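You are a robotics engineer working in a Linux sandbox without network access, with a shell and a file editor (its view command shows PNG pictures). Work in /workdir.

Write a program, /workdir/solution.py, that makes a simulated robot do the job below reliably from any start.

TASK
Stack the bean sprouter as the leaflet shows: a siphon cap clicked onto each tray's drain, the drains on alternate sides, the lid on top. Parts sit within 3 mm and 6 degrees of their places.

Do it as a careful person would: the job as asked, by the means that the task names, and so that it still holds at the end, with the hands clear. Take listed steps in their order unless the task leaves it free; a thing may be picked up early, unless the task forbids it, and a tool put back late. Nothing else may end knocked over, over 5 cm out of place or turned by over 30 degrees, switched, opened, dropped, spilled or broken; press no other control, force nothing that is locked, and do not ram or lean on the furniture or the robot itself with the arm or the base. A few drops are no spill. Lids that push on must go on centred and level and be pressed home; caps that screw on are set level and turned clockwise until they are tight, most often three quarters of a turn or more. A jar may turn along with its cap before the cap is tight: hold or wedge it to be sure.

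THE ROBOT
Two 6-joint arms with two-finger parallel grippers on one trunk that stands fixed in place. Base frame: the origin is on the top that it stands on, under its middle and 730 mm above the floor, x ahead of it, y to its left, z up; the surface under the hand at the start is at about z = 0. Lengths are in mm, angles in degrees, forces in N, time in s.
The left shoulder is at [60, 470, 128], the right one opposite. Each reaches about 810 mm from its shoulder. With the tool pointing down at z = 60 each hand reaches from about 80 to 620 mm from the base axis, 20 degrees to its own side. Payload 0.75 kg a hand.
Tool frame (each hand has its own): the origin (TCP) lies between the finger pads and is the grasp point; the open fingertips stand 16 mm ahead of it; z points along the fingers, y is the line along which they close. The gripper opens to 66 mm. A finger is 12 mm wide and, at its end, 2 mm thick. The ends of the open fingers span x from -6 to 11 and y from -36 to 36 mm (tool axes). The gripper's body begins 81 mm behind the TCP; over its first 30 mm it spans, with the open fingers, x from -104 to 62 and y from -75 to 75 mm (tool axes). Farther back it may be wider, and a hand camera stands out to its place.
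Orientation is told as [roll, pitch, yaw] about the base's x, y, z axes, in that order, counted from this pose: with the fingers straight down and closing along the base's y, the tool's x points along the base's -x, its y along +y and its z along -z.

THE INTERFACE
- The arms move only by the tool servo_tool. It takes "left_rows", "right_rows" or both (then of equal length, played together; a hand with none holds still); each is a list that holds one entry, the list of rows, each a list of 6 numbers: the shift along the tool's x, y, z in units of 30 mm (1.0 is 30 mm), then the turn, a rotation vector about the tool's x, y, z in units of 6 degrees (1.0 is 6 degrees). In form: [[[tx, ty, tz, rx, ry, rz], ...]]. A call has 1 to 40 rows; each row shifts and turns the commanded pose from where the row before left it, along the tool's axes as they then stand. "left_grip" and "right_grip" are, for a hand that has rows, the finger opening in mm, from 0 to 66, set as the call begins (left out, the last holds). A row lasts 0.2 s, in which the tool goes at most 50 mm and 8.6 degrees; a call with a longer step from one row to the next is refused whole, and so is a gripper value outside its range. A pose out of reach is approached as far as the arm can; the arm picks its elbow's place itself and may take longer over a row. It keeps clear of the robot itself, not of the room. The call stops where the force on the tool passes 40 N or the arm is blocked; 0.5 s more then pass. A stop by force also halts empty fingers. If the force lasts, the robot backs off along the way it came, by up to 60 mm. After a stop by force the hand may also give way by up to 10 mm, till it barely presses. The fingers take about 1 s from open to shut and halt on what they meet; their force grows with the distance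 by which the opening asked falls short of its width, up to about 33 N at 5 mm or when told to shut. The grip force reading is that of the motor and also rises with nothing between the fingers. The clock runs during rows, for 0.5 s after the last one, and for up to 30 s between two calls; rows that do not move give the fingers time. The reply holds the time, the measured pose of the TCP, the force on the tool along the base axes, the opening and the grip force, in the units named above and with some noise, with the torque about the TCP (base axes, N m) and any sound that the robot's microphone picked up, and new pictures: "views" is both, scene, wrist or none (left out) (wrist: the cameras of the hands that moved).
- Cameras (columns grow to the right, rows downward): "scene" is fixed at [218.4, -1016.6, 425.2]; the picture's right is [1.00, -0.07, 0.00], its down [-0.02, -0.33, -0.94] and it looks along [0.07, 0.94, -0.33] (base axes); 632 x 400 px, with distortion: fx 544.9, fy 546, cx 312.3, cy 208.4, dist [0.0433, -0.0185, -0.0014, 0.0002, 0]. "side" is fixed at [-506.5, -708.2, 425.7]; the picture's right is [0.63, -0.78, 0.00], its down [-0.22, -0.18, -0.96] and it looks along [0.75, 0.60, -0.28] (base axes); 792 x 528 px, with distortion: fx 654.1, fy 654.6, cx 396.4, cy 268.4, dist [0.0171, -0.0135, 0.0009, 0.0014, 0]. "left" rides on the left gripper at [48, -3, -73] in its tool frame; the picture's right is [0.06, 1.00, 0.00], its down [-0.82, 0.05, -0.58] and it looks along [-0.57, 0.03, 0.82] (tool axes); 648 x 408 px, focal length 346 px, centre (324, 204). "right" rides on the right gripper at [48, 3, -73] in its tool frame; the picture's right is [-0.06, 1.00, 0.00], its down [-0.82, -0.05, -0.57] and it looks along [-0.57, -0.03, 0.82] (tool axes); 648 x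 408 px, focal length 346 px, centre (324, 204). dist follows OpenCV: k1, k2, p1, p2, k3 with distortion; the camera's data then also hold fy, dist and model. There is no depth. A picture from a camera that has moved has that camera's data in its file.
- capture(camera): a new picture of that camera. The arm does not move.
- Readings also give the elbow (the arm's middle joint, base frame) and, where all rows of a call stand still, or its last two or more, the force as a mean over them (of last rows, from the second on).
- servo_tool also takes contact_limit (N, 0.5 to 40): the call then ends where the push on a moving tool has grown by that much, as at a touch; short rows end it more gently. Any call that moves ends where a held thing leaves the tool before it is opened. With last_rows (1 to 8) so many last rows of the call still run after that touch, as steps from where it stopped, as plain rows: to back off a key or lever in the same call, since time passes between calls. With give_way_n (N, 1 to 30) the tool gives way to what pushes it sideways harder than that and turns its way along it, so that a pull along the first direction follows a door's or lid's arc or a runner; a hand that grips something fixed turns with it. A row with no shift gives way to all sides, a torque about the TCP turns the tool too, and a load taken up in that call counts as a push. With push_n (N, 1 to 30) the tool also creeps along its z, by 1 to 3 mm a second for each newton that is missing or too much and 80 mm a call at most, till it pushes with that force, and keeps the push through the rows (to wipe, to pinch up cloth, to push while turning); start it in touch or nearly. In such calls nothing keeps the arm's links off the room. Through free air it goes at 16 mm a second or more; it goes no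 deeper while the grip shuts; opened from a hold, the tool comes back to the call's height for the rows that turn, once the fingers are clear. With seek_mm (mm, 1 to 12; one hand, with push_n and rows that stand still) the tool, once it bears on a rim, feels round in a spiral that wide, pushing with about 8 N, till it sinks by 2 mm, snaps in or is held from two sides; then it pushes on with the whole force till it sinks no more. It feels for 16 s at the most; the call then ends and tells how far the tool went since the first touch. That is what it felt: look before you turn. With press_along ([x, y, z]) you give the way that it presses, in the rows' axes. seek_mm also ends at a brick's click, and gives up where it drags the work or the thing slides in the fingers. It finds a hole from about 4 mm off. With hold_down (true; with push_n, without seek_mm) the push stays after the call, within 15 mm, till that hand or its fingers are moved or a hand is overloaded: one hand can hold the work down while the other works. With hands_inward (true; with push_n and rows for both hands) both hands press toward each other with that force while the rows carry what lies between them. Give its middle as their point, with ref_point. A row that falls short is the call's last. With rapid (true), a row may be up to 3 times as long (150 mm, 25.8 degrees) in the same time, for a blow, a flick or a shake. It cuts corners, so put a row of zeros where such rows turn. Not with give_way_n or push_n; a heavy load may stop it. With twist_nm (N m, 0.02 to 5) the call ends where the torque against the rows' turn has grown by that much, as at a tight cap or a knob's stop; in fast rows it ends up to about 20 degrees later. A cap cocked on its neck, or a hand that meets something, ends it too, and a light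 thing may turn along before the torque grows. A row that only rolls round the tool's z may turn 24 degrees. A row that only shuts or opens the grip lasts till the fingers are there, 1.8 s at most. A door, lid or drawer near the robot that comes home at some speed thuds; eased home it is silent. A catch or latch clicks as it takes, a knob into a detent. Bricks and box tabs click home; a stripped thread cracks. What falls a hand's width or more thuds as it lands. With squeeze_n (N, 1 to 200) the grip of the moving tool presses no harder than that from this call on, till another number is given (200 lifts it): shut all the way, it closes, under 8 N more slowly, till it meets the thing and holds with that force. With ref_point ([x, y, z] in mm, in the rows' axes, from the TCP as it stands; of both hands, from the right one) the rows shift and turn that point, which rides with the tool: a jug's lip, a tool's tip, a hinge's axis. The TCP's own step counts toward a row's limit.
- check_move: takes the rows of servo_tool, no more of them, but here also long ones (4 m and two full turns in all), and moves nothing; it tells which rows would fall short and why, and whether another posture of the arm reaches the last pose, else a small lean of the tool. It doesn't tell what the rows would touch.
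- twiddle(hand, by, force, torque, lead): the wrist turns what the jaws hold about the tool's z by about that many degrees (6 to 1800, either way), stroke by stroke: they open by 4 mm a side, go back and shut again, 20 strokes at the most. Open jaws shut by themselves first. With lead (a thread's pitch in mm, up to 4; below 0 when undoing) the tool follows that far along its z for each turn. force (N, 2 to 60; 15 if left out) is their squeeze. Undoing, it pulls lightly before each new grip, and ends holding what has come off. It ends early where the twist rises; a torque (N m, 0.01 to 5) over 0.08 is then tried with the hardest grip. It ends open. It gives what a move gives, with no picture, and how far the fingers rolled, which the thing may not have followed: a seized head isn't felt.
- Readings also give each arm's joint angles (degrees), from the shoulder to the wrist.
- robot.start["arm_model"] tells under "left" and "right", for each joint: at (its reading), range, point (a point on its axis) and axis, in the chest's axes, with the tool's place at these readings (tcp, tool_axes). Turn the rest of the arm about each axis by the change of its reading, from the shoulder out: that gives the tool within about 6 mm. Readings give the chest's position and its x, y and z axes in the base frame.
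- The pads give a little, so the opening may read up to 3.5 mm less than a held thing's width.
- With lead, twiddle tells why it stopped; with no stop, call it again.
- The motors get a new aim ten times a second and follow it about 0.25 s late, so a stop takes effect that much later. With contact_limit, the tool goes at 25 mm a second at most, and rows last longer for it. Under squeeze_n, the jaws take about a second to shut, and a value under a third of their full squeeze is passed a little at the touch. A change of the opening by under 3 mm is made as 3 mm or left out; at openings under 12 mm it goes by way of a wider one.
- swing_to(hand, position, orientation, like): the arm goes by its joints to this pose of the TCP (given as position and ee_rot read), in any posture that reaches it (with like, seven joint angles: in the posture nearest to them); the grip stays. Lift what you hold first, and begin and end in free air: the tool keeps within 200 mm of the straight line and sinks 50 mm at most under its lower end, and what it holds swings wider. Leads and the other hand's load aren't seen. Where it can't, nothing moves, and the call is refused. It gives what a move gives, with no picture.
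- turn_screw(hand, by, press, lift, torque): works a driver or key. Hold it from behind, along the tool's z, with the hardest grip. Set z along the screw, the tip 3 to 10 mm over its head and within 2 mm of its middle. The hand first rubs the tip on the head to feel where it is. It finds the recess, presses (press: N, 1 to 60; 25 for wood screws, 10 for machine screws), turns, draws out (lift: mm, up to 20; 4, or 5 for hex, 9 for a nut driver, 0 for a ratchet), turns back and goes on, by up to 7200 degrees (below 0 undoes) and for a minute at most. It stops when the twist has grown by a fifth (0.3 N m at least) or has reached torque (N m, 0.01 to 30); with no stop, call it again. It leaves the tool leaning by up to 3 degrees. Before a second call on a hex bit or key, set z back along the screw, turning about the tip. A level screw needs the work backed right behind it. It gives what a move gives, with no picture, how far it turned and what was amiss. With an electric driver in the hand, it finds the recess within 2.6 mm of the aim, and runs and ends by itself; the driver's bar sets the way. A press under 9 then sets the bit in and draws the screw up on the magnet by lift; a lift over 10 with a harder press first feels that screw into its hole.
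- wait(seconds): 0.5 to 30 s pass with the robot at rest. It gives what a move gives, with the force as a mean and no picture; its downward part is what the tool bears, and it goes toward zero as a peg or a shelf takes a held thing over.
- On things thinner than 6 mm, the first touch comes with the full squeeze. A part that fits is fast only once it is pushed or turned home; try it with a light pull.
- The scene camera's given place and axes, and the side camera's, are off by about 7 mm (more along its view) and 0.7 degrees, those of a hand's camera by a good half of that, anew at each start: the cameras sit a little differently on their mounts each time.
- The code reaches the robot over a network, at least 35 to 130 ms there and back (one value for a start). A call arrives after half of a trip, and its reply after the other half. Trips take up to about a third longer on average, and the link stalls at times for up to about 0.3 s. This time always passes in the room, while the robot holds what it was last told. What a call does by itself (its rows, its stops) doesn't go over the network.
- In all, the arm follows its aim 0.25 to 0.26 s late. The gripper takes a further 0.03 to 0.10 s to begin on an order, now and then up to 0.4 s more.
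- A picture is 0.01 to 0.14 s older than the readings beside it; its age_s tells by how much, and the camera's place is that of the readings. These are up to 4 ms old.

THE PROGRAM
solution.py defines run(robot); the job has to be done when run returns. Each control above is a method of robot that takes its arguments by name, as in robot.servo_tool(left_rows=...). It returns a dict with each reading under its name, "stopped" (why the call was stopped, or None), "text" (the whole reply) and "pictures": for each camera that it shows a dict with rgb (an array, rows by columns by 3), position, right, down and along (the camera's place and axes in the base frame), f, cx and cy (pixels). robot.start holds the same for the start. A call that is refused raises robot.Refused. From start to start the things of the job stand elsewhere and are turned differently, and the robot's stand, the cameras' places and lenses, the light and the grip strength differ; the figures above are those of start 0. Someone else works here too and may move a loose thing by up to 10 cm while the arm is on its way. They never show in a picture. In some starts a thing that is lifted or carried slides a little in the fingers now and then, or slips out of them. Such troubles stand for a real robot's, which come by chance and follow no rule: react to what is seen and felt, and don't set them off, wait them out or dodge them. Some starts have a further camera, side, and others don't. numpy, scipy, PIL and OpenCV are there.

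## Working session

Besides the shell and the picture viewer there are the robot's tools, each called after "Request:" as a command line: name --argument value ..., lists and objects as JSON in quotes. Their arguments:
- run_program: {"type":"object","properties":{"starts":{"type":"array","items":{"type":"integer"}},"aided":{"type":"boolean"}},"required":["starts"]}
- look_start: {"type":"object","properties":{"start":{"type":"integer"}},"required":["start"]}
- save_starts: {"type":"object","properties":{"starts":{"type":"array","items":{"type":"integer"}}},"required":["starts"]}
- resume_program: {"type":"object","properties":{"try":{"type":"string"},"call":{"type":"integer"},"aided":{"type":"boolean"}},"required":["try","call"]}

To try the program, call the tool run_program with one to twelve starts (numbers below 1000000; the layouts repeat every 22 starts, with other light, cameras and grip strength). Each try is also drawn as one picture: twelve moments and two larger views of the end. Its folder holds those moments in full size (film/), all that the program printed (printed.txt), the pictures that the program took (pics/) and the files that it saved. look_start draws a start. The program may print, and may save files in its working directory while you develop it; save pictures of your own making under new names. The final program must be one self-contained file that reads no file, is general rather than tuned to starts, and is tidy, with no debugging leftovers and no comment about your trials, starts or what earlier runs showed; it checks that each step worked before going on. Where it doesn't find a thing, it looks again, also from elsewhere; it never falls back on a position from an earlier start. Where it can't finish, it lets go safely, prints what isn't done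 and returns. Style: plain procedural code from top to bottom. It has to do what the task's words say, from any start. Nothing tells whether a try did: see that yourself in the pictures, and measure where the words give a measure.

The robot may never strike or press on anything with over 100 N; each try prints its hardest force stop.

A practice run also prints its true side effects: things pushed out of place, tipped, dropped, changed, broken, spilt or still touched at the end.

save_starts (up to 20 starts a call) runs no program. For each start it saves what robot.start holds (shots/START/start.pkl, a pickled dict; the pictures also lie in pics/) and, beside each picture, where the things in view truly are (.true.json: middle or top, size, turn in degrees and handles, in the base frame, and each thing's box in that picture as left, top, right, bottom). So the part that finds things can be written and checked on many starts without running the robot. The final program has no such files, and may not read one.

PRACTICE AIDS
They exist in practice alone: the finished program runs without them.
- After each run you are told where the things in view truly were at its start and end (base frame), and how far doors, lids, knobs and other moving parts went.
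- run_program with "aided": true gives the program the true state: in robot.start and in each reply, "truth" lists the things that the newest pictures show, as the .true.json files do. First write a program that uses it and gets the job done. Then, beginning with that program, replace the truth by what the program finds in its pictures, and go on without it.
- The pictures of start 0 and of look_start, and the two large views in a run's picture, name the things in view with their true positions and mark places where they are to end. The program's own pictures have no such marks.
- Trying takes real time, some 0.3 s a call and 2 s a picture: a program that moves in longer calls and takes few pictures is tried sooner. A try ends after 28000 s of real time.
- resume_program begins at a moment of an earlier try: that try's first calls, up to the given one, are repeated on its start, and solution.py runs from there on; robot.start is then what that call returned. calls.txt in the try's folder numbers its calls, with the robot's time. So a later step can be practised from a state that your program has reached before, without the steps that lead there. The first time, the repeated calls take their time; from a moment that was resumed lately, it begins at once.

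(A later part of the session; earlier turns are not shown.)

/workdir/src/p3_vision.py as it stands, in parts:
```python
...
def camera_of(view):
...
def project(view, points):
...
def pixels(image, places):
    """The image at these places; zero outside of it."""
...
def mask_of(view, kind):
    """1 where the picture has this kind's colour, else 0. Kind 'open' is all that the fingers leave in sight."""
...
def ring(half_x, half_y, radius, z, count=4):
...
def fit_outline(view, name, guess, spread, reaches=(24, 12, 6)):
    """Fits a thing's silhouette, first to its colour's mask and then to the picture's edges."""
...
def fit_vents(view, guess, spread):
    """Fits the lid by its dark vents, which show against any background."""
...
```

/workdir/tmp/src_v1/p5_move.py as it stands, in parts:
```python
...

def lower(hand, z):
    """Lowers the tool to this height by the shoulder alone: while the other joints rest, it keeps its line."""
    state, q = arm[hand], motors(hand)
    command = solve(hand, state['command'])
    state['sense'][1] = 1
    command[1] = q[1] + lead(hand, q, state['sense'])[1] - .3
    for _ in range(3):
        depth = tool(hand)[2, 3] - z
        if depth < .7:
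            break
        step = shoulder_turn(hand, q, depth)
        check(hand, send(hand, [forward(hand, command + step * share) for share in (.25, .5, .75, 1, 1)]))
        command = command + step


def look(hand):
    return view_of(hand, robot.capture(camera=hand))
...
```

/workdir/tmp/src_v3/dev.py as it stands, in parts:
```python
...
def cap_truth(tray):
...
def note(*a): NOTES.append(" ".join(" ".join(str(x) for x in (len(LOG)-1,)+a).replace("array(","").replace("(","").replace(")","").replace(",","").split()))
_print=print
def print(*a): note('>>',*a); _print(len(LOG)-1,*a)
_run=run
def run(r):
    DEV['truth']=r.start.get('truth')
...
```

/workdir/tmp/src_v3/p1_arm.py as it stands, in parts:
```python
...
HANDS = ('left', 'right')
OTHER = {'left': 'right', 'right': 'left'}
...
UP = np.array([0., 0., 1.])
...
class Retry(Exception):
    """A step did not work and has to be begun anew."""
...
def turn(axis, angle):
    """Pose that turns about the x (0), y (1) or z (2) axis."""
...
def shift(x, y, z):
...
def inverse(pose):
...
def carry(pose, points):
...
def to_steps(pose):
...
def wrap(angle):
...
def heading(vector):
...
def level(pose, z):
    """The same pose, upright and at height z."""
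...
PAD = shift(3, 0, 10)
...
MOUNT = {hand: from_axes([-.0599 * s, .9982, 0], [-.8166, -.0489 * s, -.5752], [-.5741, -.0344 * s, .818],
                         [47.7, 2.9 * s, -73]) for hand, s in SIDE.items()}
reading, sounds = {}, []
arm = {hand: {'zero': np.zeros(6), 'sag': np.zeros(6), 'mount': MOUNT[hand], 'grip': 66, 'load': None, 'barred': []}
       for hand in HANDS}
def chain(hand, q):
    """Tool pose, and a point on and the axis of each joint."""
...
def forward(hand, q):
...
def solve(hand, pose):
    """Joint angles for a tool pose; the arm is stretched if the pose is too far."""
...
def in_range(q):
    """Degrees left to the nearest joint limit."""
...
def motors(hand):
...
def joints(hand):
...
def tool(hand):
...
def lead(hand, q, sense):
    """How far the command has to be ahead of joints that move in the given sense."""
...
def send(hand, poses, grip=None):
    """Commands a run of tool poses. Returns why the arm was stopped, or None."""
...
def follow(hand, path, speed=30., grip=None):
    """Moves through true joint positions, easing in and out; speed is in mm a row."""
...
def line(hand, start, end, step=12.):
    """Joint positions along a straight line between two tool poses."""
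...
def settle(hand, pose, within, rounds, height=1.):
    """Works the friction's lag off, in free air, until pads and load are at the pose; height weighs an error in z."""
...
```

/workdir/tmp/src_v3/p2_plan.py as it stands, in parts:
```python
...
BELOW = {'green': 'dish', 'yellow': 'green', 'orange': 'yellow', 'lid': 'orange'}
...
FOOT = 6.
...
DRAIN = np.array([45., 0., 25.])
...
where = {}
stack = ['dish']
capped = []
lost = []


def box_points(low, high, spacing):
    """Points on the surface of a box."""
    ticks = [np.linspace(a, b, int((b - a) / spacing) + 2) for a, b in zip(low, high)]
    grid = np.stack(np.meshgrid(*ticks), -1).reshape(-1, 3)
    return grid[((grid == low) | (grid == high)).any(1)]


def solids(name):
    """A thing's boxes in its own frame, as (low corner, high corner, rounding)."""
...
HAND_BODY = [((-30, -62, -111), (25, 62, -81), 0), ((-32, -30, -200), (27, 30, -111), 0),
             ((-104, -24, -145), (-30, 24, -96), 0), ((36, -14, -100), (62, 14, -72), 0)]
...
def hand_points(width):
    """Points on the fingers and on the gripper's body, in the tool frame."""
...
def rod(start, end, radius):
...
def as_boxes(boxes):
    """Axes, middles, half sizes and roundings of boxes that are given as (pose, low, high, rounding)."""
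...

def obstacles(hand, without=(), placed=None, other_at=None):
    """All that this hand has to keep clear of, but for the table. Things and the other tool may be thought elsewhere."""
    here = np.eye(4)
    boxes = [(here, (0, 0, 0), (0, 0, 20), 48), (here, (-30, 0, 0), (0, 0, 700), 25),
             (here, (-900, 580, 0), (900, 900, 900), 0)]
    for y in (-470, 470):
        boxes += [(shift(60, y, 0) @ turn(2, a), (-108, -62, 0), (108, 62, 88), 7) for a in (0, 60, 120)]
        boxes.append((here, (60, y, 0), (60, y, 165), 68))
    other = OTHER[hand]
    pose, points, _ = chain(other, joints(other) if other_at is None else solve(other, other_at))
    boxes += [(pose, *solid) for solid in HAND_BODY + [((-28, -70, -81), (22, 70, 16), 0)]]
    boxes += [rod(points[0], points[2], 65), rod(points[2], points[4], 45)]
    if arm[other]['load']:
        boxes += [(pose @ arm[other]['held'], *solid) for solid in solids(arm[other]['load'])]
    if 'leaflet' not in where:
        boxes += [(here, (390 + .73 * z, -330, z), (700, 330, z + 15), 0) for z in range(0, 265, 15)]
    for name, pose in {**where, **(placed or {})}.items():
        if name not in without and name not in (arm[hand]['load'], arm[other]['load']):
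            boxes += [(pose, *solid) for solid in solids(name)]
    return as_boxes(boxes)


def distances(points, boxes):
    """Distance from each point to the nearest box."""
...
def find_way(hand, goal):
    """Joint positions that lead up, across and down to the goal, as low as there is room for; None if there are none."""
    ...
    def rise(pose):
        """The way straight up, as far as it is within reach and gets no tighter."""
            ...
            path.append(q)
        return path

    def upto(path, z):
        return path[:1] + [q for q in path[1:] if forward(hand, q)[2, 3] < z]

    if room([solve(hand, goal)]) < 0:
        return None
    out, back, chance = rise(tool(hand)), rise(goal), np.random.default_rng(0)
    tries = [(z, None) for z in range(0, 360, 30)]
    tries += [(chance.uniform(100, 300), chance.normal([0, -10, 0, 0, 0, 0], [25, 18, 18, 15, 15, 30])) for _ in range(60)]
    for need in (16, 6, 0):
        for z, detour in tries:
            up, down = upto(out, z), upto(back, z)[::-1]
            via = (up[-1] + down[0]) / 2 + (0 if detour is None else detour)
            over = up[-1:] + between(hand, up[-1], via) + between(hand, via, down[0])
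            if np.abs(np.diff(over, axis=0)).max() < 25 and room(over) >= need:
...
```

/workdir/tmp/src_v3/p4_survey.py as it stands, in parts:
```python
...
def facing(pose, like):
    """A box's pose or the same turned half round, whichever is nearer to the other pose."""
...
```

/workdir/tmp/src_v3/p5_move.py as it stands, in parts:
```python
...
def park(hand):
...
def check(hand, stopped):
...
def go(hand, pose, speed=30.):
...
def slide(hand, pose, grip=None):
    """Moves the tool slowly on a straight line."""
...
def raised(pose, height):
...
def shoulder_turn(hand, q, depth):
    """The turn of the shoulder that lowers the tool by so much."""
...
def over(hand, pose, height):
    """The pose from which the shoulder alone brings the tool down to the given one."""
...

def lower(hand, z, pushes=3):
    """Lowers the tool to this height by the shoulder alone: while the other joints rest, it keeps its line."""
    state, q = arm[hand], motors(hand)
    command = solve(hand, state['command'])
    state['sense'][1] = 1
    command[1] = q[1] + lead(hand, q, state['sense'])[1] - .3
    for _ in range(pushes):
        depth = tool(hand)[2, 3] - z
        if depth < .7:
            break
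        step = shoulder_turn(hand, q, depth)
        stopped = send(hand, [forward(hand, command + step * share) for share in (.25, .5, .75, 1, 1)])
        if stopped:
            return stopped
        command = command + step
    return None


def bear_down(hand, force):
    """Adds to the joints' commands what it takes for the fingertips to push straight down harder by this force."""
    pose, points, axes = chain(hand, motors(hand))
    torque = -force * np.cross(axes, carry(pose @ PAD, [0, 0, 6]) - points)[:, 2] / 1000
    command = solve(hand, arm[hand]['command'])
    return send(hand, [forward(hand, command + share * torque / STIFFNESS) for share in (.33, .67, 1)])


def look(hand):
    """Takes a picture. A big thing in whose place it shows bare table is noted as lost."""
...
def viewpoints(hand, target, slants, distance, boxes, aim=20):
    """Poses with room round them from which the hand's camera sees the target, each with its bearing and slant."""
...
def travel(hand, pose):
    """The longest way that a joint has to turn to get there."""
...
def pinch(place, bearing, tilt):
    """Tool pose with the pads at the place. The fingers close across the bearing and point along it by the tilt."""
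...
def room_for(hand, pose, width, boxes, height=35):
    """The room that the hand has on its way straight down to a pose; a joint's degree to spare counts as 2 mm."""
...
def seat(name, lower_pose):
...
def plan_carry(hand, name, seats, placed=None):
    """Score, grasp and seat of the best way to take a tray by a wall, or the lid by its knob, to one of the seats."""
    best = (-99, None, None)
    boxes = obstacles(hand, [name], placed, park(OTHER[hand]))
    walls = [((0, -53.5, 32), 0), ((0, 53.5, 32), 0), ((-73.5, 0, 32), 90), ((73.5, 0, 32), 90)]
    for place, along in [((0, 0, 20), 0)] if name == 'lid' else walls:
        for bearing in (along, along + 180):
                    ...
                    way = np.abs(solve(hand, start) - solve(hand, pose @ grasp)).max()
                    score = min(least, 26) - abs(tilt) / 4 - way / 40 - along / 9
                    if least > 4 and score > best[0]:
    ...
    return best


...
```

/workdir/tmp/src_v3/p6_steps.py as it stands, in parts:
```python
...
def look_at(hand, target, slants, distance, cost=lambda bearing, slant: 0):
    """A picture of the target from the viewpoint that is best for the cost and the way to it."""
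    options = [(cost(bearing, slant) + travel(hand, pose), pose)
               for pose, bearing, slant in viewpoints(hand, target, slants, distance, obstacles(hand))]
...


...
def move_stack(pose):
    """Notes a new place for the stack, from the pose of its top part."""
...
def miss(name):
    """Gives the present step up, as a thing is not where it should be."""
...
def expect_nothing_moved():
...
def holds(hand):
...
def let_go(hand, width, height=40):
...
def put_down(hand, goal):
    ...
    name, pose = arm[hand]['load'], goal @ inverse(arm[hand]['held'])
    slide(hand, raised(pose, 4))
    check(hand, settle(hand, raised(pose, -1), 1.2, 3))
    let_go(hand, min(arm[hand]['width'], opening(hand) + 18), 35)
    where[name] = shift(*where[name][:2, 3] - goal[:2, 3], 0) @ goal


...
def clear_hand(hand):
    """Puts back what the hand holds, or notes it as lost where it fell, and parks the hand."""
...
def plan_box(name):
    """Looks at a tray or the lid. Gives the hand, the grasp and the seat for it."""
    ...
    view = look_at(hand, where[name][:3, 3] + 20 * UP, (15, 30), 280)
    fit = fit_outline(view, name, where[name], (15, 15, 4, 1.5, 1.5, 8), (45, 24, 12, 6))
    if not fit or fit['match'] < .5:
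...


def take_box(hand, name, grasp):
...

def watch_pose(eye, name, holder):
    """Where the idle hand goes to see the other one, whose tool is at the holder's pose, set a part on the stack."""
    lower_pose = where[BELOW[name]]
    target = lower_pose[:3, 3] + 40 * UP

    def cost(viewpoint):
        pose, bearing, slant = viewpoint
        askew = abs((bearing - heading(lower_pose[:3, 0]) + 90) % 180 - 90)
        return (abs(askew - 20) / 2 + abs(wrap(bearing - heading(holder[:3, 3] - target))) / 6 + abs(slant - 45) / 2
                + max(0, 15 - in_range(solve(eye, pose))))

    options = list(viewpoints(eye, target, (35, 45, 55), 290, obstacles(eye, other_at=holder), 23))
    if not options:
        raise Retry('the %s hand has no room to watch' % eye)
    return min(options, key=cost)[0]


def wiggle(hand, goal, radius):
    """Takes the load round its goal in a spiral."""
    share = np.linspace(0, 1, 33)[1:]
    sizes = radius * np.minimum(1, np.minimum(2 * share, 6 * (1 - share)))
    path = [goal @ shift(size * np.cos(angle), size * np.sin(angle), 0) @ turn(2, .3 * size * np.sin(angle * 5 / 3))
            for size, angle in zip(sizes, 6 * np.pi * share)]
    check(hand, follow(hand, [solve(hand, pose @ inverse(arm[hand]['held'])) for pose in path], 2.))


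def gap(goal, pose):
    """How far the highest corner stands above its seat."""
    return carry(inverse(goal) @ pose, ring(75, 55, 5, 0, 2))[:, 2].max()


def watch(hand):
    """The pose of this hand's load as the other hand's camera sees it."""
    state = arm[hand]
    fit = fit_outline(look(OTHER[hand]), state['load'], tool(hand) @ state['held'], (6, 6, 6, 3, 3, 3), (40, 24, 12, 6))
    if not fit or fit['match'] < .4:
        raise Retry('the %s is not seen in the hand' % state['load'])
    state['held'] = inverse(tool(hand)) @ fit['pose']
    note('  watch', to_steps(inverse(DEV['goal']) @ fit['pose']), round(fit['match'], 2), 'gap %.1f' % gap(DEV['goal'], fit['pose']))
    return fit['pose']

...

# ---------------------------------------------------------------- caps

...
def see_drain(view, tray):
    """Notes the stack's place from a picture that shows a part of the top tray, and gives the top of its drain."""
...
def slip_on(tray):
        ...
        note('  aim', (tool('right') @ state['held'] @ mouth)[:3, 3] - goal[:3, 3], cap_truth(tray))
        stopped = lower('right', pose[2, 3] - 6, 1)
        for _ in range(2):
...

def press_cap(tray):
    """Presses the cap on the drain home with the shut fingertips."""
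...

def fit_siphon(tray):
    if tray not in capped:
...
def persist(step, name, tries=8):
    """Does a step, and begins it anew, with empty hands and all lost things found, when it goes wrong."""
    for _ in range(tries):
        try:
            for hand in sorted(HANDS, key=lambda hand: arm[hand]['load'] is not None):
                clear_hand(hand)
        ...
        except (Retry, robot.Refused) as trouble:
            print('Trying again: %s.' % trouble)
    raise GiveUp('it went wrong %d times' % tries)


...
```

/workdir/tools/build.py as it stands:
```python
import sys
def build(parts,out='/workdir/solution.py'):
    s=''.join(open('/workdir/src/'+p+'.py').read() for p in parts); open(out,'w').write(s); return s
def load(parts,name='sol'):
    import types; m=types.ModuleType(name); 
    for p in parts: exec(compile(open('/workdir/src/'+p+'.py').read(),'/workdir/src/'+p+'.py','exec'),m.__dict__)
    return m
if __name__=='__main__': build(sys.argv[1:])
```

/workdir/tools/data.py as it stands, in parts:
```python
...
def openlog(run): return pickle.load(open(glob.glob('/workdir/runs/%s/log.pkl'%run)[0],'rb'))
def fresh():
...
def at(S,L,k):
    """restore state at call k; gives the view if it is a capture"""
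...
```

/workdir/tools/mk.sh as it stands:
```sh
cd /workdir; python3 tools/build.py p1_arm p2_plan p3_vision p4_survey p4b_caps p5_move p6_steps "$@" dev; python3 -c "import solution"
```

```bash
cd /workdir; export OMP_NUM_THREADS=1; cat > tmp/t1.py <<'E'
import sys; sys.path.insert(0,'/workdir/tools')
from ov import *
S=fresh()
L=openlog('022_start6'); print([l for l in L[62]['r']['text'].split('\n') if 'reach' in l])
at(S,L,62); print(S.tool('right')); print(S.tool('left'))
E
python3 tmp/t1.py; cat src/x_probe.py; cat tools/fit_self.py | head -40; ls runs/018_start3 runs/018_start4
```

```text
['left hand out of reach, approached as far as the arm can: row 9 (row 9: the arm would meet the other arm; short by 3.0 mm and 1.0 degrees)']
[[  0.81  -0.49  -0.31 318.33]
 [ -0.46  -0.87   0.18 -69.86]
 [ -0.36  -0.    -0.93 194.59]
 [  0.     0.     0.     1.  ]]
[[  1.     0.09   0.01 199.64]
 [  0.09  -1.     0.01 -27.54]
 [  0.01  -0.01  -1.   159.29]
 [  0.     0.     0.     1.  ]]

def run(r):
    global robot
    robot=r; begin_arms()
    for h in HANDS: go(h,park(h))
    h='right'; rng=np.random.default_rng(start_number()); out=[]; t0=time.time()
    q0=solve(h,arm[h]['command'])
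    while len(out)<700:
        a=rng.uniform(-30,70); rad=rng.uniform(90,330); z=rng.uniform(10,260)
        T=shift(60+rad*np.cos(np.radians(a)),-470+rad*np.sin(np.radians(a)),z)@turn(2,rng.uniform(0,360))@turn(1,-rng.uniform(-30,60))@DOWN
        q=solve(h,T)
        if in_range(q)<0 or abs(q[0])>100: continue
        path=np.linspace(q0,q,41); P=[forward(h,x) for x in path]
        if clearance(h,[q],obstacles(h),hand_points(66),table=False)>60 and rng.random()<.8: continue
        rows=[[float(v) for v in to_steps(inverse(a)@b)/[30,30,30,6,6,6]] for a,b in zip(P,P[1:])]
        try: t=robot.r.check_move(right_rows=[rows])['text']
        except Exception as e: t='EXC '+str(e)
        out.append((path,t))
    pickle.dump(out,open('probe.pkl','wb')); print(time.time()-t0)
import sys,re,collections; sys.path.insert(0,'tools')
from data import *
from scipy.optimize import minimize
S=load(['p1_arm','p2_plan'])
D=pickle.load(open('runs/018_start3/probe.pkl','rb'))+pickle.load(open('runs/018_start4/probe.pkl','rb'))
free=[];hit=[];edge=[]
for p,t in D:
    m=re.search(r'\(row (\d+): (.*?);',t)
    if not m: free.append(p[-1]); continue
    k=int(m.group(1))
    if 'body' not in m.group(2): print(t[:150]); continue
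    hit.append(p[k]); edge.append(p[k-1])
free,hit,edge=map(np.array,(free,hit,edge)); print(len(free),len(hit))
def frames(Q):
    W=[S.shift(60,-470,128)@S.turn(2,q[0]) for q in Q]; T=[S.forward('right',q) for q in Q]
    return np.array([S.inverse(w)@t for w,t in zip(W,T)]),np.array([S.inverse(w@S.turn(1,q[1]))@t for w,t,q in zip(W,T,Q)])
pickle.dump((free,hit,edge),open('tmp/self.pkl','wb'))
if __name__=='__main__':
    pts=S.hand_points(66)
    Fw,Fu=frames(edge)
    for name,P in (('fingers',pts[:-len(S.BODY_POINTS)]),)+tuple((str(i),S.box_points(lo,hi,12)) for i,(lo,hi,_) in enumerate(S.HAND_BODY)):
        w=P@Fw[:,:3,:3].transpose(0,2,1)+Fw[:,None,:3,3]; u=P@Fu[:,:3,:3].transpose(0,2,1)+Fu[:,None,:3,3]
        dw=np.hypot(np.hypot(w[...,0],w[...,1]),np.maximum(w[...,2]-0,0)); du=np.hypot(np.hypot(u[...,0],u[...,1]),np.maximum(np.abs(u[...,2]-150)-150,0))
        print(name,'waist',np.percentile(dw.min(1),[0,5,25,50,75]),'upper',np.percentile(du.min(1),[0,5,25,50,75]))
    # picture: hand points nearest to the arm in the upper-arm frame
    img=np.full((700,1400,3),255,np.uint8)
    for Q,col in ((np.vstack([free,edge]),(0,160,0)),):
        Fw,Fu=frames(Q)
        for F,ox,oy in ((Fu,100,500),(Fw,800,400)):
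            p=(pts@F[:,:3,:3].transpose(0,2,1)+F[:,None,:3,3]).reshape(-1,3)
            for lim,c in ((70,(200,200,255)),(45,(120,200,120)),(20,(0,0,0))):
                s=p[np.abs(p[:,1])<lim]; x=(ox+1.6*s[:,0]).astype(int); y=(oy-1.6*s[:,2]).astype(int); ok=(x>=0)&(x<1400)&(y>=0)&(y<700)&(s[:,0]<300); img[y[ok],x[ok]]=c
            for t in range(0,301,50):
                cv2.line(img,(int(ox+1.6*t),0),(int(ox+1.6*t),700),(255,150,0),1)
            for t in range(-100,301,50): cv2.line(img,(ox,int(oy-1.6*t)),(ox+480,int(oy-1.6*t)),(255,150,0) if t else (0,0,255),1)
    cv2.imwrite('tmp/a.png',img)
runs/018_start3:
calls.txt
film
film.png
log.pkl
notes.txt
pics
printed.txt
probe.pkl
solution.py

runs/018_start4:
calls.txt
film
film.png
log.pkl
notes.txt
pics
printed.txt
probe.pkl
solution.py
```

```bash
cd /workdir; export OMP_NUM_THREADS=1; python3 - <<'E'
def edit(f,pairs):
    p='/workdir/src/'+f+'.py'; s=open(p).read()
    for a,b in pairs:
        if isinstance(a,tuple):
            i=s.index(a[0]); j=s.index(a[1],i); s=s[:i]+b+s[j:]
        else:
            assert a in s,(f,a); s=s.replace(a,b)
    open(p,'w').write(s)
open('/workdir/tools/ed.py','w').write('''def edit(f,pairs):
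    p='/workdir/src/'+f+'.py'; s=open(p).read()
    for a,b in pairs:
        if isinstance(a,tuple):
            i=s.index(a[0]); j=s.index(a[1],i) if a[1] else len(s); s=s[:i]+b+s[j:]
        else:
            assert a in s,(f,a); s=s.replace(a,b)
    open(p,'w').write(s)
''')
edit('p2_plan',[
('''lost = []
''','''lost = []
setbacks = []
chance = np.random.default_rng(0)


def whim(size):
    """A random amount that grows with each setback, so that a step that went wrong is tried in another way."""
    return size * min(len(setbacks), 3) * chance.normal()
'''),
('''def obstacles(hand, without=()''','''def arm_boxes(hand, at=None):
    """An arm with its load and a margin; its tool may be thought elsewhere."""
    pose, points, _ = chain(hand, joints(hand) if at is None else solve(hand, at))
    boxes = [(pose, low, high, 25) for low, high, _ in HAND_BODY] + [(pose, (-10, -40, -81), (10, 40, 16), 25)]
    if arm[hand]['load']:
        boxes += [(pose @ arm[hand]['held'], *solid) for solid in solids(arm[hand]['load'])]
    return boxes + [rod(points[0], points[2], 70), rod(points[2], points[4], 55)]


def obstacles(hand, without=()'''),
(("    other = OTHER[hand]\n    pose, points, _ = chain(other","    if 'leaflet' not in where"),"    boxes += arm_boxes(OTHER[hand], other_at)\n"),
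("not in (arm[hand]['load'], arm[other]['load'])","not in (arm['left']['load'], arm['right']['load'])"),
("out, back, chance = rise(tool(hand)), rise(goal), np.random.default_rng(0)","out, back = rise(tool(hand)), rise(goal)"),
])
edit('p5_move',[
(("def lower(hand","def bear_down"),'''def lower(hand, z):
    """Lowers the tool to this height by the shoulder alone: while the other joints rest, it keeps its line."""
    state, q = arm[hand], motors(hand)
    command = solve(hand, state['command'])
    state['sense'][1] = 1
    command[1] = q[1] + lead(hand, q, state['sense'])[1] - .3
    for _ in range(2):
        step = shoulder_turn(hand, q, tool(hand)[2, 3] - z)
        stopped = send(hand, [forward(hand, command + step * share) for share in (.25, .5, .75, 1, 1)])
        command = command + step
        if stopped or not .7 < tool(hand)[2, 3] - z < 3:
            break
    return stopped


'''),
("score = min(least, 26) - abs(tilt) / 4 - way / 40 - along / 9","score = min(least, 26) - abs(tilt) / 4 - way / 40 - along / 9 + whim(1)"),
])
edit('p6_steps',[
("options = [(cost(bearing, slant) + travel(hand, pose), pose)","options = [(cost(bearing, slant) + travel(hand, pose) + whim(20), pose)"),
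("""    slide(hand, raised(pose, 4))
    check(hand, settle(hand, raised(pose, -1), 1.2, 3))
""","""    slide(hand, over(hand, pose, 8))
    lower(hand, pose[2, 3] - 1)
"""),
("(15, 15, 4, 1.5, 1.5, 8), (45, 24, 12, 6))","(15, 15, 2, .5, .5, 8), (45, 24, 12, 6))"),
(("def watch_pose","# ---------------------------------------------------------------- caps"),'''def watch_pose(eye, name, holder):
    """Where the idle hand goes to see the other one, whose tool is at the holder's pose, set a part on the stack."""
    lower_pose = where[BELOW[name]]
    target = lower_pose[:3, 3] + 40 * UP
    other_hand = np.vstack([carry(raised(holder, z), hand_points(40)) for z in (0, 45)])

    def cost(viewpoint):
        pose, bearing, slant = viewpoint
        beside = np.abs(carry(inverse(lower_pose) @ pose, MOUNT[eye][:3, 3])[:2]) - [75, 55]
        grazing = np.clip(np.minimum(beside + 20, 65 - beside), 0, 25).sum()
        room = distances(other_hand, as_boxes(arm_boxes(eye, pose))).min()
        behind = abs(wrap(bearing - heading(holder[:3, 3] - target))) * (name != 'lid')
        return (grazing + behind / 8 + abs(slant - 45) / 2 + max(0, 15 - in_range(solve(eye, pose)))
                + 2 * max(0, 30 - room) + whim(4))

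    options = viewpoints(eye, target, (35, 45, 55), 320, obstacles(eye, other_at=holder), 27)
    pose = next((pose for pose, _, _ in sorted(options, key=cost)[:6] if find_way(eye, pose)), None)
    if pose is None:
        raise Retry('the %s hand has no room to watch' % eye)
    return pose


def wiggle(hand, goal, radius):
    """Takes the load round its goal in a spiral that dies away."""
    share = np.linspace(0, 1, 41)[1:]
    sizes = radius * np.minimum(1, np.minimum(4 * share, 2.2 * (1 - share)))
    path = [goal @ shift(size * np.cos(angle), size * np.sin(angle), 0) @ turn(2, .3 * size * np.sin(angle * 5 / 3))
            for size, angle in zip(sizes, 8 * np.pi * share)]
    check(hand, follow(hand, [solve(hand, pose @ inverse(arm[hand]['held'])) for pose in path], 2.))


def gap(goal, pose):
    """How far the highest corner stands above its seat, or the middle beside it."""
    off = inverse(goal) @ pose
    return max(carry(off, ring(75, 55, 5, 0, 2))[:, 2].max(), np.linalg.norm(off[:2, 3]) - 1)


def fit_part(view, name, guess):
    """The pose of a tray or the lid that may be tilted; None if the picture does not show it near the guess."""
    if name == 'lid':
        fit = fit_vents(view, guess, (6, 6, 6, 3, 3, 3))
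    else:
        fit = fit_outline(view, name, guess, (6, 6, 6, 3, 3, 3), (40, 24, 12, 6))
    note('  part', fit and (to_steps(inverse(DEV['goal']) @ fit['pose']), round(fit['match'], 2), 'gap %.1f' % gap(DEV['goal'], fit['pose'])))
    return fit['pose'] if fit and fit['match'] > .35 else None


def watch(hand, view=None):
    """The pose of this hand's load as the other hand's camera sees it."""
    state = arm[hand]
    pose = fit_part(view or look(OTHER[hand]), state['load'], tool(hand) @ state['held'])
    if pose is None or not holds(hand):
        raise Retry('the %s is not seen in the hand' % state['load'])
    state['held'] = inverse(tool(hand)) @ pose
    return pose


def nest(hand, goal):
    """Lowers the load from just above its goal and works it into its seat."""
    state = arm[hand]
    for within, rounds in ((2, 3), (.9, 12)):
        check(hand, settle(hand, over(hand, raised(goal, FOOT) @ inverse(state['held']), 6), within, rounds, .3))
        watch(hand)
    expect_nothing_moved()
    check(hand, lower(hand, (goal @ inverse(state['held']))[2, 3] - 1))
    for radius, most in ((3, 2.2), (5, 3.5), (6, 4.3)):
        if gap(goal, watch(hand)) < most:
            return
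        wiggle(hand, raised(goal, -1), radius)
    if gap(goal, watch(hand)) > 4.3:
        raise Retry('the %s does not go into its seat' % state['load'])


def straighten(hand):
    """Each seat has a little play. Moving the seated lid over the lowest tray lines the trays up."""
    for _ in range(2):
        view = look(OTHER[hand])
        lid = watch(hand, view)
        lid = level(lid, lid[2, 3])
        base = fit_outline(view, 'green', raised(lid, -120), (5, 5, .05, .02, .02, 1), (12, 6))
        note('  base', base and (base['pose'][:3, 3] - lid[:3, 3], round(base['match'], 2)))
        if not base or not 1.2 < np.linalg.norm((base['pose'] - lid)[:2, 3]) < 6:
            break
        wiggle(hand, raised(base['pose'], 120), 2)


def stack_up(name):
    """Sets a tray or the lid on the stack, while the other hand's camera guides it and checks its seat."""
    hand, grasp, goal = plan_box(name)
    eye, below = OTHER[hand], BELOW[name]
    go(eye, watch_pose(eye, name, goal @ grasp))
    take_box(hand, name, grasp)
    DEV['tag'] = 'ref ' + name
    fit = fit_outline(look(eye), below, where[below], (8, 8, 3, .15, .15, 5))
    DEV['tag'] = 'set ' + name
    if not fit or fit['match'] < .4:
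        miss(below)
    note('ref', to_steps(inverse(where[below]) @ fit['pose']), round(fit['match'], 2), round(fit['whole'], 2))
    goal = DEV['goal'] = facing(seat(name, fit['pose']), goal)
    move_stack(fit['pose'])
    go(hand, raised(goal, 32) @ inverse(arm[hand]['held']))
    watch(hand)
    nest(hand, goal)
    if name == 'lid':
        straighten(hand)
    let_go(hand, 40 if name == 'lid' else 26)
    DEV['tag'] = 'after ' + name
    pose = fit_part(look(eye), name, where[name])
    DEV['tag'] = ''
    if pose is None or gap(goal, pose) > 4.3:
        miss(name)
    where[name] = facing(seat(name, where[below]), goal)
    stack.append(name)
    move_stack(pose)


'''),
("stopped = lower('right', pose[2, 3] - 6, 1)","stopped = lower('right', pose[2, 3] - 6)"),
(("def press_cap","def fit_siphon"),'''def plan_press(tray):
    """The hand that presses the cap and its pose; the fingers have to be upright, or they would cock the cap."""
    options = []
    for hand in HANDS:
        boxes = obstacles(hand, other_at=park(OTHER[hand]))
        for bearing in range(0, 360, 15):
            pose = pinch(carry(where[tray], DRAIN) + 18 * UP, bearing, 0)
            room = min(room_for(hand, pose, 0, boxes, 55), 15)
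            options += [(room - travel(hand, pose) / 15 + whim(2), hand, pose)] * bool(room > 2)
    if not options:
        raise Retry('no hand has room to press the cap')
    return max(options, key=lambda option: option[0])[1:]


def press_cap(tray):
    """Presses the cap on the drain home with the shut fingertips."""
    hand, pose = plan_press(tray)
    clear_hand(OTHER[hand])
    go(hand, raised(pose, 45))
    DEV['tag'] = 'press ' + tray
    view = look(hand)
    drain = see_drain(view, tray)
    top = drain + np.vstack([ring(r, r, r, 8) for r in (2, 4, 6)])
    red = pixels(mask_of(view, 'cap'), project(view, carry(inverse(camera_of(view)), top))).mean()
    note('  on drain', hand, red, cap_truth(tray))
    if red < .7:
        capped.remove(tray)
        name = next(name for name in ('cap0', 'cap1', 'cap2') if name not in where)
        where[name] = shift(*drain)
        miss(name)
    pose = shift(*drain + 18 * UP - (pose @ PAD)[:3, 3]) @ pose
    slide(hand, raised(pose, 10), 0)
    check(hand, settle(hand, raised(pose, 6), 1.2, 6, .3))
    stopped = lower(hand, pose[2, 3] - 5)
    for depth in range(8):
        if stopped or 'snap' in ' '.join(sounds):
            break
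        stopped = bear_down(hand, 4)
    note('  pressed', depth, (tool(hand) - pose)[:3, 3], set(sounds), reading[hand + '_contact_force'], reading['stopped'], cap_truth(tray))
    slide(hand, raised(pose, 45))
    DEV['tag'] = ''
    if 'snap' not in ' '.join(sounds):
        raise Retry('the cap has not clicked')


'''),
("""    for _ in range(tries):
        try:
            for hand in sorted""","""    setbacks.clear()
    while len(setbacks) < tries:
        try:
            for hand in sorted"""),
("""            print('Trying again: %s.' % trouble)
""","""            print('Trying again: %s.' % trouble)
            setbacks.append(trouble)
"""),
])
E
sh tools/mk.sh
```

```text
(no output)
```

Request:
run_program --starts '[2,5,7,3,4,8,9,10]' --aided true

```text
start 2: the program ran to its end; ended at 1039 s after 430 calls; force stops 0; side effects: none; picture: runs/023_start2/film.png
truly, at the start (base frame, mm): sprouter drip dish middle [245.0, -49.0, 23.0], turned -138.0 degrees; green sprouting tray middle [179.0, 131.0, 23.0], turned 1.0 degrees; yellow sprouting tray middle [420.0, 281.0, 23.0], turned 45.0 degrees; orange sprouting tray middle [298.0, -230.0, 23.0], turned 178.0 degrees; vented sprouter lid middle [337.0, -488.0, 15.0], turned 143.0 degrees; siphon cap middle [202.0, -416.0, 9.0], turned -39.0 degrees; siphon cap middle [190.0, -315.0, 9.0], turned 170.0 degrees; siphon cap middle [237.0, -374.0, 9.0], turned 178.0 degrees; leaflet middle [540.0, -81.0, 133.0], turned -86.0 degrees; peg rack middle [278.0, -328.0, 9.0], turned -90.0 degrees; red plug middle [245.0, -720.0, 8.0], turned -90.0 degrees
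truly, at the end (base frame, mm): sprouter drip dish middle [243.0, -51.0, 23.0], turned -136.0 degrees; green sprouting tray middle [243.0, -50.0, 62.0], turned -137.0 degrees; yellow sprouting tray middle [244.0, -50.0, 102.0], turned 43.0 degrees; orange sprouting tray middle [245.0, -50.0, 142.0], turned -137.0 degrees; vented sprouter lid middle [246.0, -50.0, 174.0], turned -137.0 degrees; siphon cap middle [212.0, -81.0, 140.0], turned -52.0 degrees; siphon cap middle [210.0, -81.0, 60.0], turned 81.0 degrees; siphon cap middle [277.0, -19.0, 100.0], turned -7.0 degrees; peg rack middle [278.0, -328.0, 9.0], turned -90.0 degrees; red plug middle [245.0, -720.0, 8.0], turned -90.0 degrees; red lead middle [124.0, -760.0, 3.0]; red plug middle [245.0, -800.0, 8.0], turned -90.0 degrees
288 Trying again: the right arm was stopped: stopped in row 6 (right hand): the held thing left the tool; the commanded pose is now the measured one.
430 The sprouter is stacked.

start 5: the program ran to its end; ended at 880 s after 392 calls; force stops 0; side effects: none; picture: runs/023_start5/film.png
truly, at the start (base frame, mm): sprouter drip dish middle [230.0, -21.0, 23.0], turned -95.0 degrees; green sprouting tray middle [211.0, 204.0, 23.0], turned 178.0 degrees; yellow sprouting tray middle [293.0, 388.0, 23.0], turned 157.0 degrees; orange sprouting tray middle [175.0, -225.0, 23.0], turned 174.0 degrees; vented sprouter lid middle [269.0, -434.0, 15.0], turned -174.0 degrees; siphon cap middle [400.0, -344.0, 9.0], turned -38.0 degrees; siphon cap middle [247.0, -526.0, 9.0], turned 110.0 degrees; siphon cap middle [178.0, -336.0, 9.0], turned -23.0 degrees; peg rack middle [314.0, -334.0, 9.0], turned -90.0 degrees; red plug middle [245.0, -720.0, 8.0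], turned -90.0 degrees
truly, at the end (base frame, mm): sprouter drip dish middle [230.0, -21.0, 23.0], turned -95.0 degrees; green sprouting tray middle [231.0, -20.0, 62.0], turned -95.0 degrees; yellow sprouting tray middle [230.0, -19.0, 102.0], turned 85.0 degrees; orange sprouting tray middle [230.0, -18.0, 142.0], turned -95.0 degrees; vented sprouter lid middle [229.0, -17.0, 174.0], turned -95.0 degrees; siphon cap middle [227.0, -65.0, 60.0], turned 8.0 degrees; siphon cap middle [235.0, 26.0, 100.0], turned 27.0 degrees; peg rack middle [313.0, -333.0, 9.0], turned -89.0 degrees; red plug middle [245.0, -720.0, 8.0], turned -90.0 degrees; red lead middle [124.0, -760.0, 3.0]; red plug middle [245.0, -800.0, 8.0], turned -90.0 degrees
392 The sprouter is stacked.

start 7: the program ran to its end; ended at 1013 s after 446 calls; force stops 0; side effects: none; picture: runs/023_start7/film.png
truly, at the start (base frame, mm): sprouter drip dish middle [293.0, -3.0, 23.0], turned -92.0 degrees; green sprouting tray middle [225.0, 171.0, 23.0], turned 0.0 degrees; yellow sprouting tray middle [240.0, 325.0, 23.0], turned -180.0 degrees; orange sprouting tray middle [281.0, -165.0, 23.0], turned 1.0 degrees; vented sprouter lid middle [429.0, -440.0, 15.0], turned -173.0 degrees; siphon cap middle [141.0, -92.0, 9.0], turned 49.0 degrees; siphon cap middle [164.0, -7.0, 9.0], turned -59.0 degrees; siphon cap middle [366.0, -309.0, 9.0], turned 171.0 degrees; peg rack middle [278.0, -278.0, 9.0], turned -90.0 degrees; leaflet middle [506.0, 38.0, 133.0], turned -81.0 degrees
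truly, at the end (base frame, mm): sprouter drip dish middle [293.0, -4.0, 23.0], turned -92.0 degrees; green sprouting tray middle [292.0, -3.0, 62.0], turned -92.0 degrees; yellow sprouting tray middle [293.0, -2.0, 102.0], turned 88.0 degrees; orange sprouting tray middle [293.0, -2.0, 142.0], turned -92.0 degrees; vented sprouter lid middle [293.0, -1.0, 174.0], turned -93.0 degrees; siphon cap middle [291.0, -48.0, 60.0], turned -50.0 degrees; siphon cap middle [294.0, 43.0, 100.0], turned 101.0 degrees; siphon cap middle [291.0, -47.0, 140.0], turned 33.0 degrees; red plug middle [245.0, -670.0, 8.0], turned -90.0 degrees; peg rack middle [278.0, -278.0, 9.0], turned -90.0 degrees; red plug middle [245.0, -750.0, 8.0], turned -90.0 degrees; red lead middle [124.0, -710.0, 3.0]
446 The sprouter is stacked.

start 3: the program ran to its end; ended at 918 s after 424 calls; force stops 0; side effects: none; picture: runs/023_start3/film.png
truly, at the start (base frame, mm): sprouter drip dish middle [296.0, 5.0, 23.0], turned -71.0 degrees; green sprouting tray middle [296.0, 185.0, 23.0], turned -5.0 degrees; yellow sprouting tray middle [294.0, 372.0, 23.0], turned -156.0 degrees; orange sprouting tray middle [239.0, -182.0, 23.0], turned 1.0 degrees; vented sprouter lid middle [364.0, -416.0, 15.0], turned 157.0 degrees; siphon cap middle [186.0, -297.0, 9.0], turned -163.0 degrees; siphon cap middle [382.0, -168.0, 9.0], turned -153.0 degrees; siphon cap middle [190.0, -375.0, 9.0], turned 62.0 degrees; peg rack middle [278.0, -278.0, 9.0], turned -90.0 degrees; leaflet middle [543.0, -4.0, 133.0], turned -94.0 degrees
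truly, at the end (base frame, mm): sprouter drip dish middle [296.0, 7.0, 23.0], turned -69.0 degrees; green sprouting tray middle [297.0, 7.0, 62.0], turned -70.0 degrees; yellow sprouting tray middle [297.0, 7.0, 102.0], turned 110.0 degrees; orange sprouting tray middle [297.0, 7.0, 142.0], turned -70.0 degrees; vented sprouter lid middle [297.0, 7.0, 174.0], turned -70.0 degrees; siphon cap middle [282.0, 49.0, 100.0], turned 19.0 degrees; siphon cap middle [312.0, -35.0, 60.0], turned -14.0 degrees; siphon cap middle [312.0, -35.0, 140.0], turned -147.0 degrees; peg rack middle [278.0, -278.0, 9.0], turned -90.0 degrees; red plug middle [245.0, -670.0, 8.0], turned -90.0 degrees; red lead middle [124.0, -710.0, 3.0]; red plug middle [245.0, -750.0, 8.0], turned -90.0 degrees
424 The sprouter is stacked.

start 4: the program ran to its end; ended at 1117 s after 462 calls; force stops 0; side effects: none; picture: runs/023_start4/film.png
truly, at the start (base frame, mm): sprouter drip dish middle [250.0, 29.0, 23.0], turned -26.0 degrees; green sprouting tray middle [194.0, 204.0, 23.0], turned 7.0 degrees; yellow sprouting tray middle [267.0, 413.0, 23.0], turned 31.0 degrees; orange sprouting tray middle [231.0, -148.0, 23.0], turned 88.0 degrees; vented sprouter lid middle [382.0, -409.0, 15.0], turned 125.0 degrees; siphon cap middle [332.0, -126.0, 9.0], turned 145.0 degrees; siphon cap middle [148.0, -150.0, 9.0], turned -126.0 degrees; siphon cap middle [135.0, -87.0, 9.0], turned 15.0 degrees; leaflet middle [533.0, 106.0, 133.0], turned -79.0 degrees; peg rack middle [278.0, -278.0, 9.0], turned -90.0 degrees
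truly, at the end (base frame, mm): sprouter drip dish middle [251.0, 28.0, 23.0], turned -27.0 degrees; green sprouting tray middle [251.0, 28.0, 62.0], turned -27.0 degrees; yellow sprouting tray middle [250.0, 28.0, 102.0], turned 153.0 degrees; orange sprouting tray middle [251.0, 29.0, 142.0], turned -27.0 degrees; vented sprouter lid middle [250.0, 29.0, 174.0], turned 153.0 degrees; siphon cap middle [210.0, 49.0, 100.0], turned -75.0 degrees; siphon cap middle [291.0, 8.0, 140.0], turned 170.0 degrees; siphon cap middle [291.0, 8.0, 60.0], turned 147.0 degrees; peg rack middle [278.0, -278.0, 9.0], turned -90.0 degrees; red plug middle [245.0, -670.0, 8.0], turned -90.0 degrees; red lead middle [124.0, -710.0, 3.0]
59 Trying again: green is not where it was.
84 Trying again: green is not where it was.
462 The sprouter is stacked.

start 8: the program ran to its end; ended at 950 s after 416 calls; force stops 0; side effects: none; picture: runs/023_start8/film.png
truly, at the start (base frame, mm): sprouter drip dish middle [294.0, -15.0, 23.0], turned -91.0 degrees; green sprouting tray middle [110.0, 161.0, 23.0], turned -128.0 degrees; yellow sprouting tray middle [293.0, 415.0, 23.0], turned 166.0 degrees; orange sprouting tray middle [270.0, -168.0, 23.0], turned 1.0 degrees; vented sprouter lid middle [274.0, -460.0, 15.0], turned -127.0 degrees; siphon cap middle [172.0, -44.0, 9.0], turned -96.0 degrees; siphon cap middle [413.0, -317.0, 9.0], turned -7.0 degrees; siphon cap middle [142.0, -243.0, 9.0], turned 9.0 degrees; leaflet middle [543.0, 54.0, 133.0], turned -104.0 degrees; peg rack middle [219.0, -282.0, 9.0], turned -106.0 degrees
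truly, at the end (base frame, mm): sprouter drip dish middle [296.0, -17.0, 23.0], turned -89.0 degrees; green sprouting tray middle [296.0, -16.0, 62.0], turned -90.0 degrees; yellow sprouting tray middle [296.0, -16.0, 102.0], turned 89.0 degrees; orange sprouting tray middle [295.0, -15.0, 142.0], turned -91.0 degrees; vented sprouter lid middle [294.0, -14.0, 174.0], turned -91.0 degrees; siphon cap middle [296.0, 29.0, 100.0], turned -69.0 degrees; siphon cap middle [296.0, -61.0, 60.0], turned 99.0 degrees; siphon cap middle [294.0, -60.0, 140.0], turned -169.0 degrees; peg rack middle [219.0, -282.0, 9.0], turned -106.0 degrees; red plug middle [245.0, -670.0, 8.0], turned -90.0 degrees; red plug middle [245.0, -750.0, 8.0], turned -90.0 degrees; red lead middle [124.0, -710.0, 3.0]
416 The sprouter is stacked.

start 9: the program ran to its end; ended at 801 s after 362 calls; force stops 0; side effects: none; picture: runs/023_start9/film.png
truly, at the start (base frame, mm): sprouter drip dish middle [267.0, -23.0, 23.0], turned 7.0 degrees; green sprouting tray middle [327.0, 175.0, 23.0], turned 108.0 degrees; yellow sprouting tray middle [253.0, 388.0, 23.0], turned -28.0 degrees; orange sprouting tray middle [259.0, -180.0, 23.0], turned -1.0 degrees; vented sprouter lid middle [297.0, -446.0, 15.0], turned 119.0 degrees; siphon cap middle [179.0, -373.0, 9.0], turned -170.0 degrees; siphon cap middle [384.0, -218.0, 9.0], turned -85.0 degrees; siphon cap middle [400.0, -281.0, 9.0], turned 115.0 degrees; leaflet middle [547.0, -21.0, 133.0], turned -97.0 degrees; peg rack middle [278.0, -278.0, 9.0], turned -90.0 degrees
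truly, at the end (base frame, mm): sprouter drip dish middle [266.0, -25.0, 23.0], turned 7.0 degrees; green sprouting tray middle [265.0, -25.0, 62.0], turned 6.0 degrees; yellow sprouting tray middle [265.0, -26.0, 102.0], turned -174.0 degrees; orange sprouting tray middle [264.0, -25.0, 142.0], turned 6.0 degrees; vented sprouter lid middle [297.0, -446.0, 15.0], turned 119.0 degrees; siphon cap middle [179.0, -373.0, 9.0], turned -170.0 degrees; siphon cap middle [220.0, -31.0, 100.0], turned -82.0 degrees; siphon cap middle [310.0, -20.0, 60.0], turned 167.0 degrees; peg rack middle [278.0, -278.0, 9.0], turned -90.0 degrees; red plug middle [245.0, -670.0, 8.0], turned -90.0 degrees; red plug middle [245.0, -750.0, 8.0], turned -90.0 degrees; red lead middle [124.0, -710.0, 3.0]
276 Trying again: orange is not where it was.
301 Trying again: yellow is not where it was.
362 Giving up: the yellow is nowhere to be seen. Not done: stack the orange tray; click a cap into the orange tray; put the lid on; clear the hands.

start 10: the program ran to its end; ended at 965 s after 426 calls; force stops 0; side effects: none; picture: runs/023_start10/film.png
truly, at the start (base frame, mm): sprouter drip dish middle [206.0, 13.0, 23.0], turned -119.0 degrees; green sprouting tray middle [212.0, 215.0, 23.0], turned -66.0 degrees; yellow sprouting tray middle [379.0, 437.0, 23.0], turned 82.0 degrees; orange sprouting tray middle [244.0, -170.0, 23.0], turned 90.0 degrees; vented sprouter lid middle [393.0, -419.0, 15.0], turned -100.0 degrees; siphon cap middle [345.0, -234.0, 9.0], turned 27.0 degrees; siphon cap middle [353.0, -125.0, 9.0], turned 134.0 degrees; siphon cap middle [165.0, -346.0, 9.0], turned 99.0 degrees; peg rack middle [278.0, -278.0, 9.0], turned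 -90.0 degrees; leaflet middle [502.0, -27.0, 133.0], turned -92.0 degrees
truly, at the end (base frame, mm): sprouter drip dish middle [205.0, 10.0, 23.0], turned -118.0 degrees; green sprouting tray middle [206.0, 10.0, 62.0], turned -118.0 degrees; yellow sprouting tray middle [206.0, 11.0, 102.0], turned 62.0 degrees; orange sprouting tray middle [205.0, 12.0, 142.0], turned -118.0 degrees; vented sprouter lid middle [205.0, 14.0, 174.0], turned -118.0 degrees; siphon cap middle [184.0, -27.0, 140.0], turned 121.0 degrees; peg rack middle [278.0, -278.0, 9.0], turned -90.0 degrees; red plug middle [245.0, -670.0, 8.0], turned -90.0 degrees; red plug middle [245.0, -750.0, 8.0], turned -90.0 degrees; red lead middle [124.0, -710.0, 3.0]
426 The sprouter is stacked.
```

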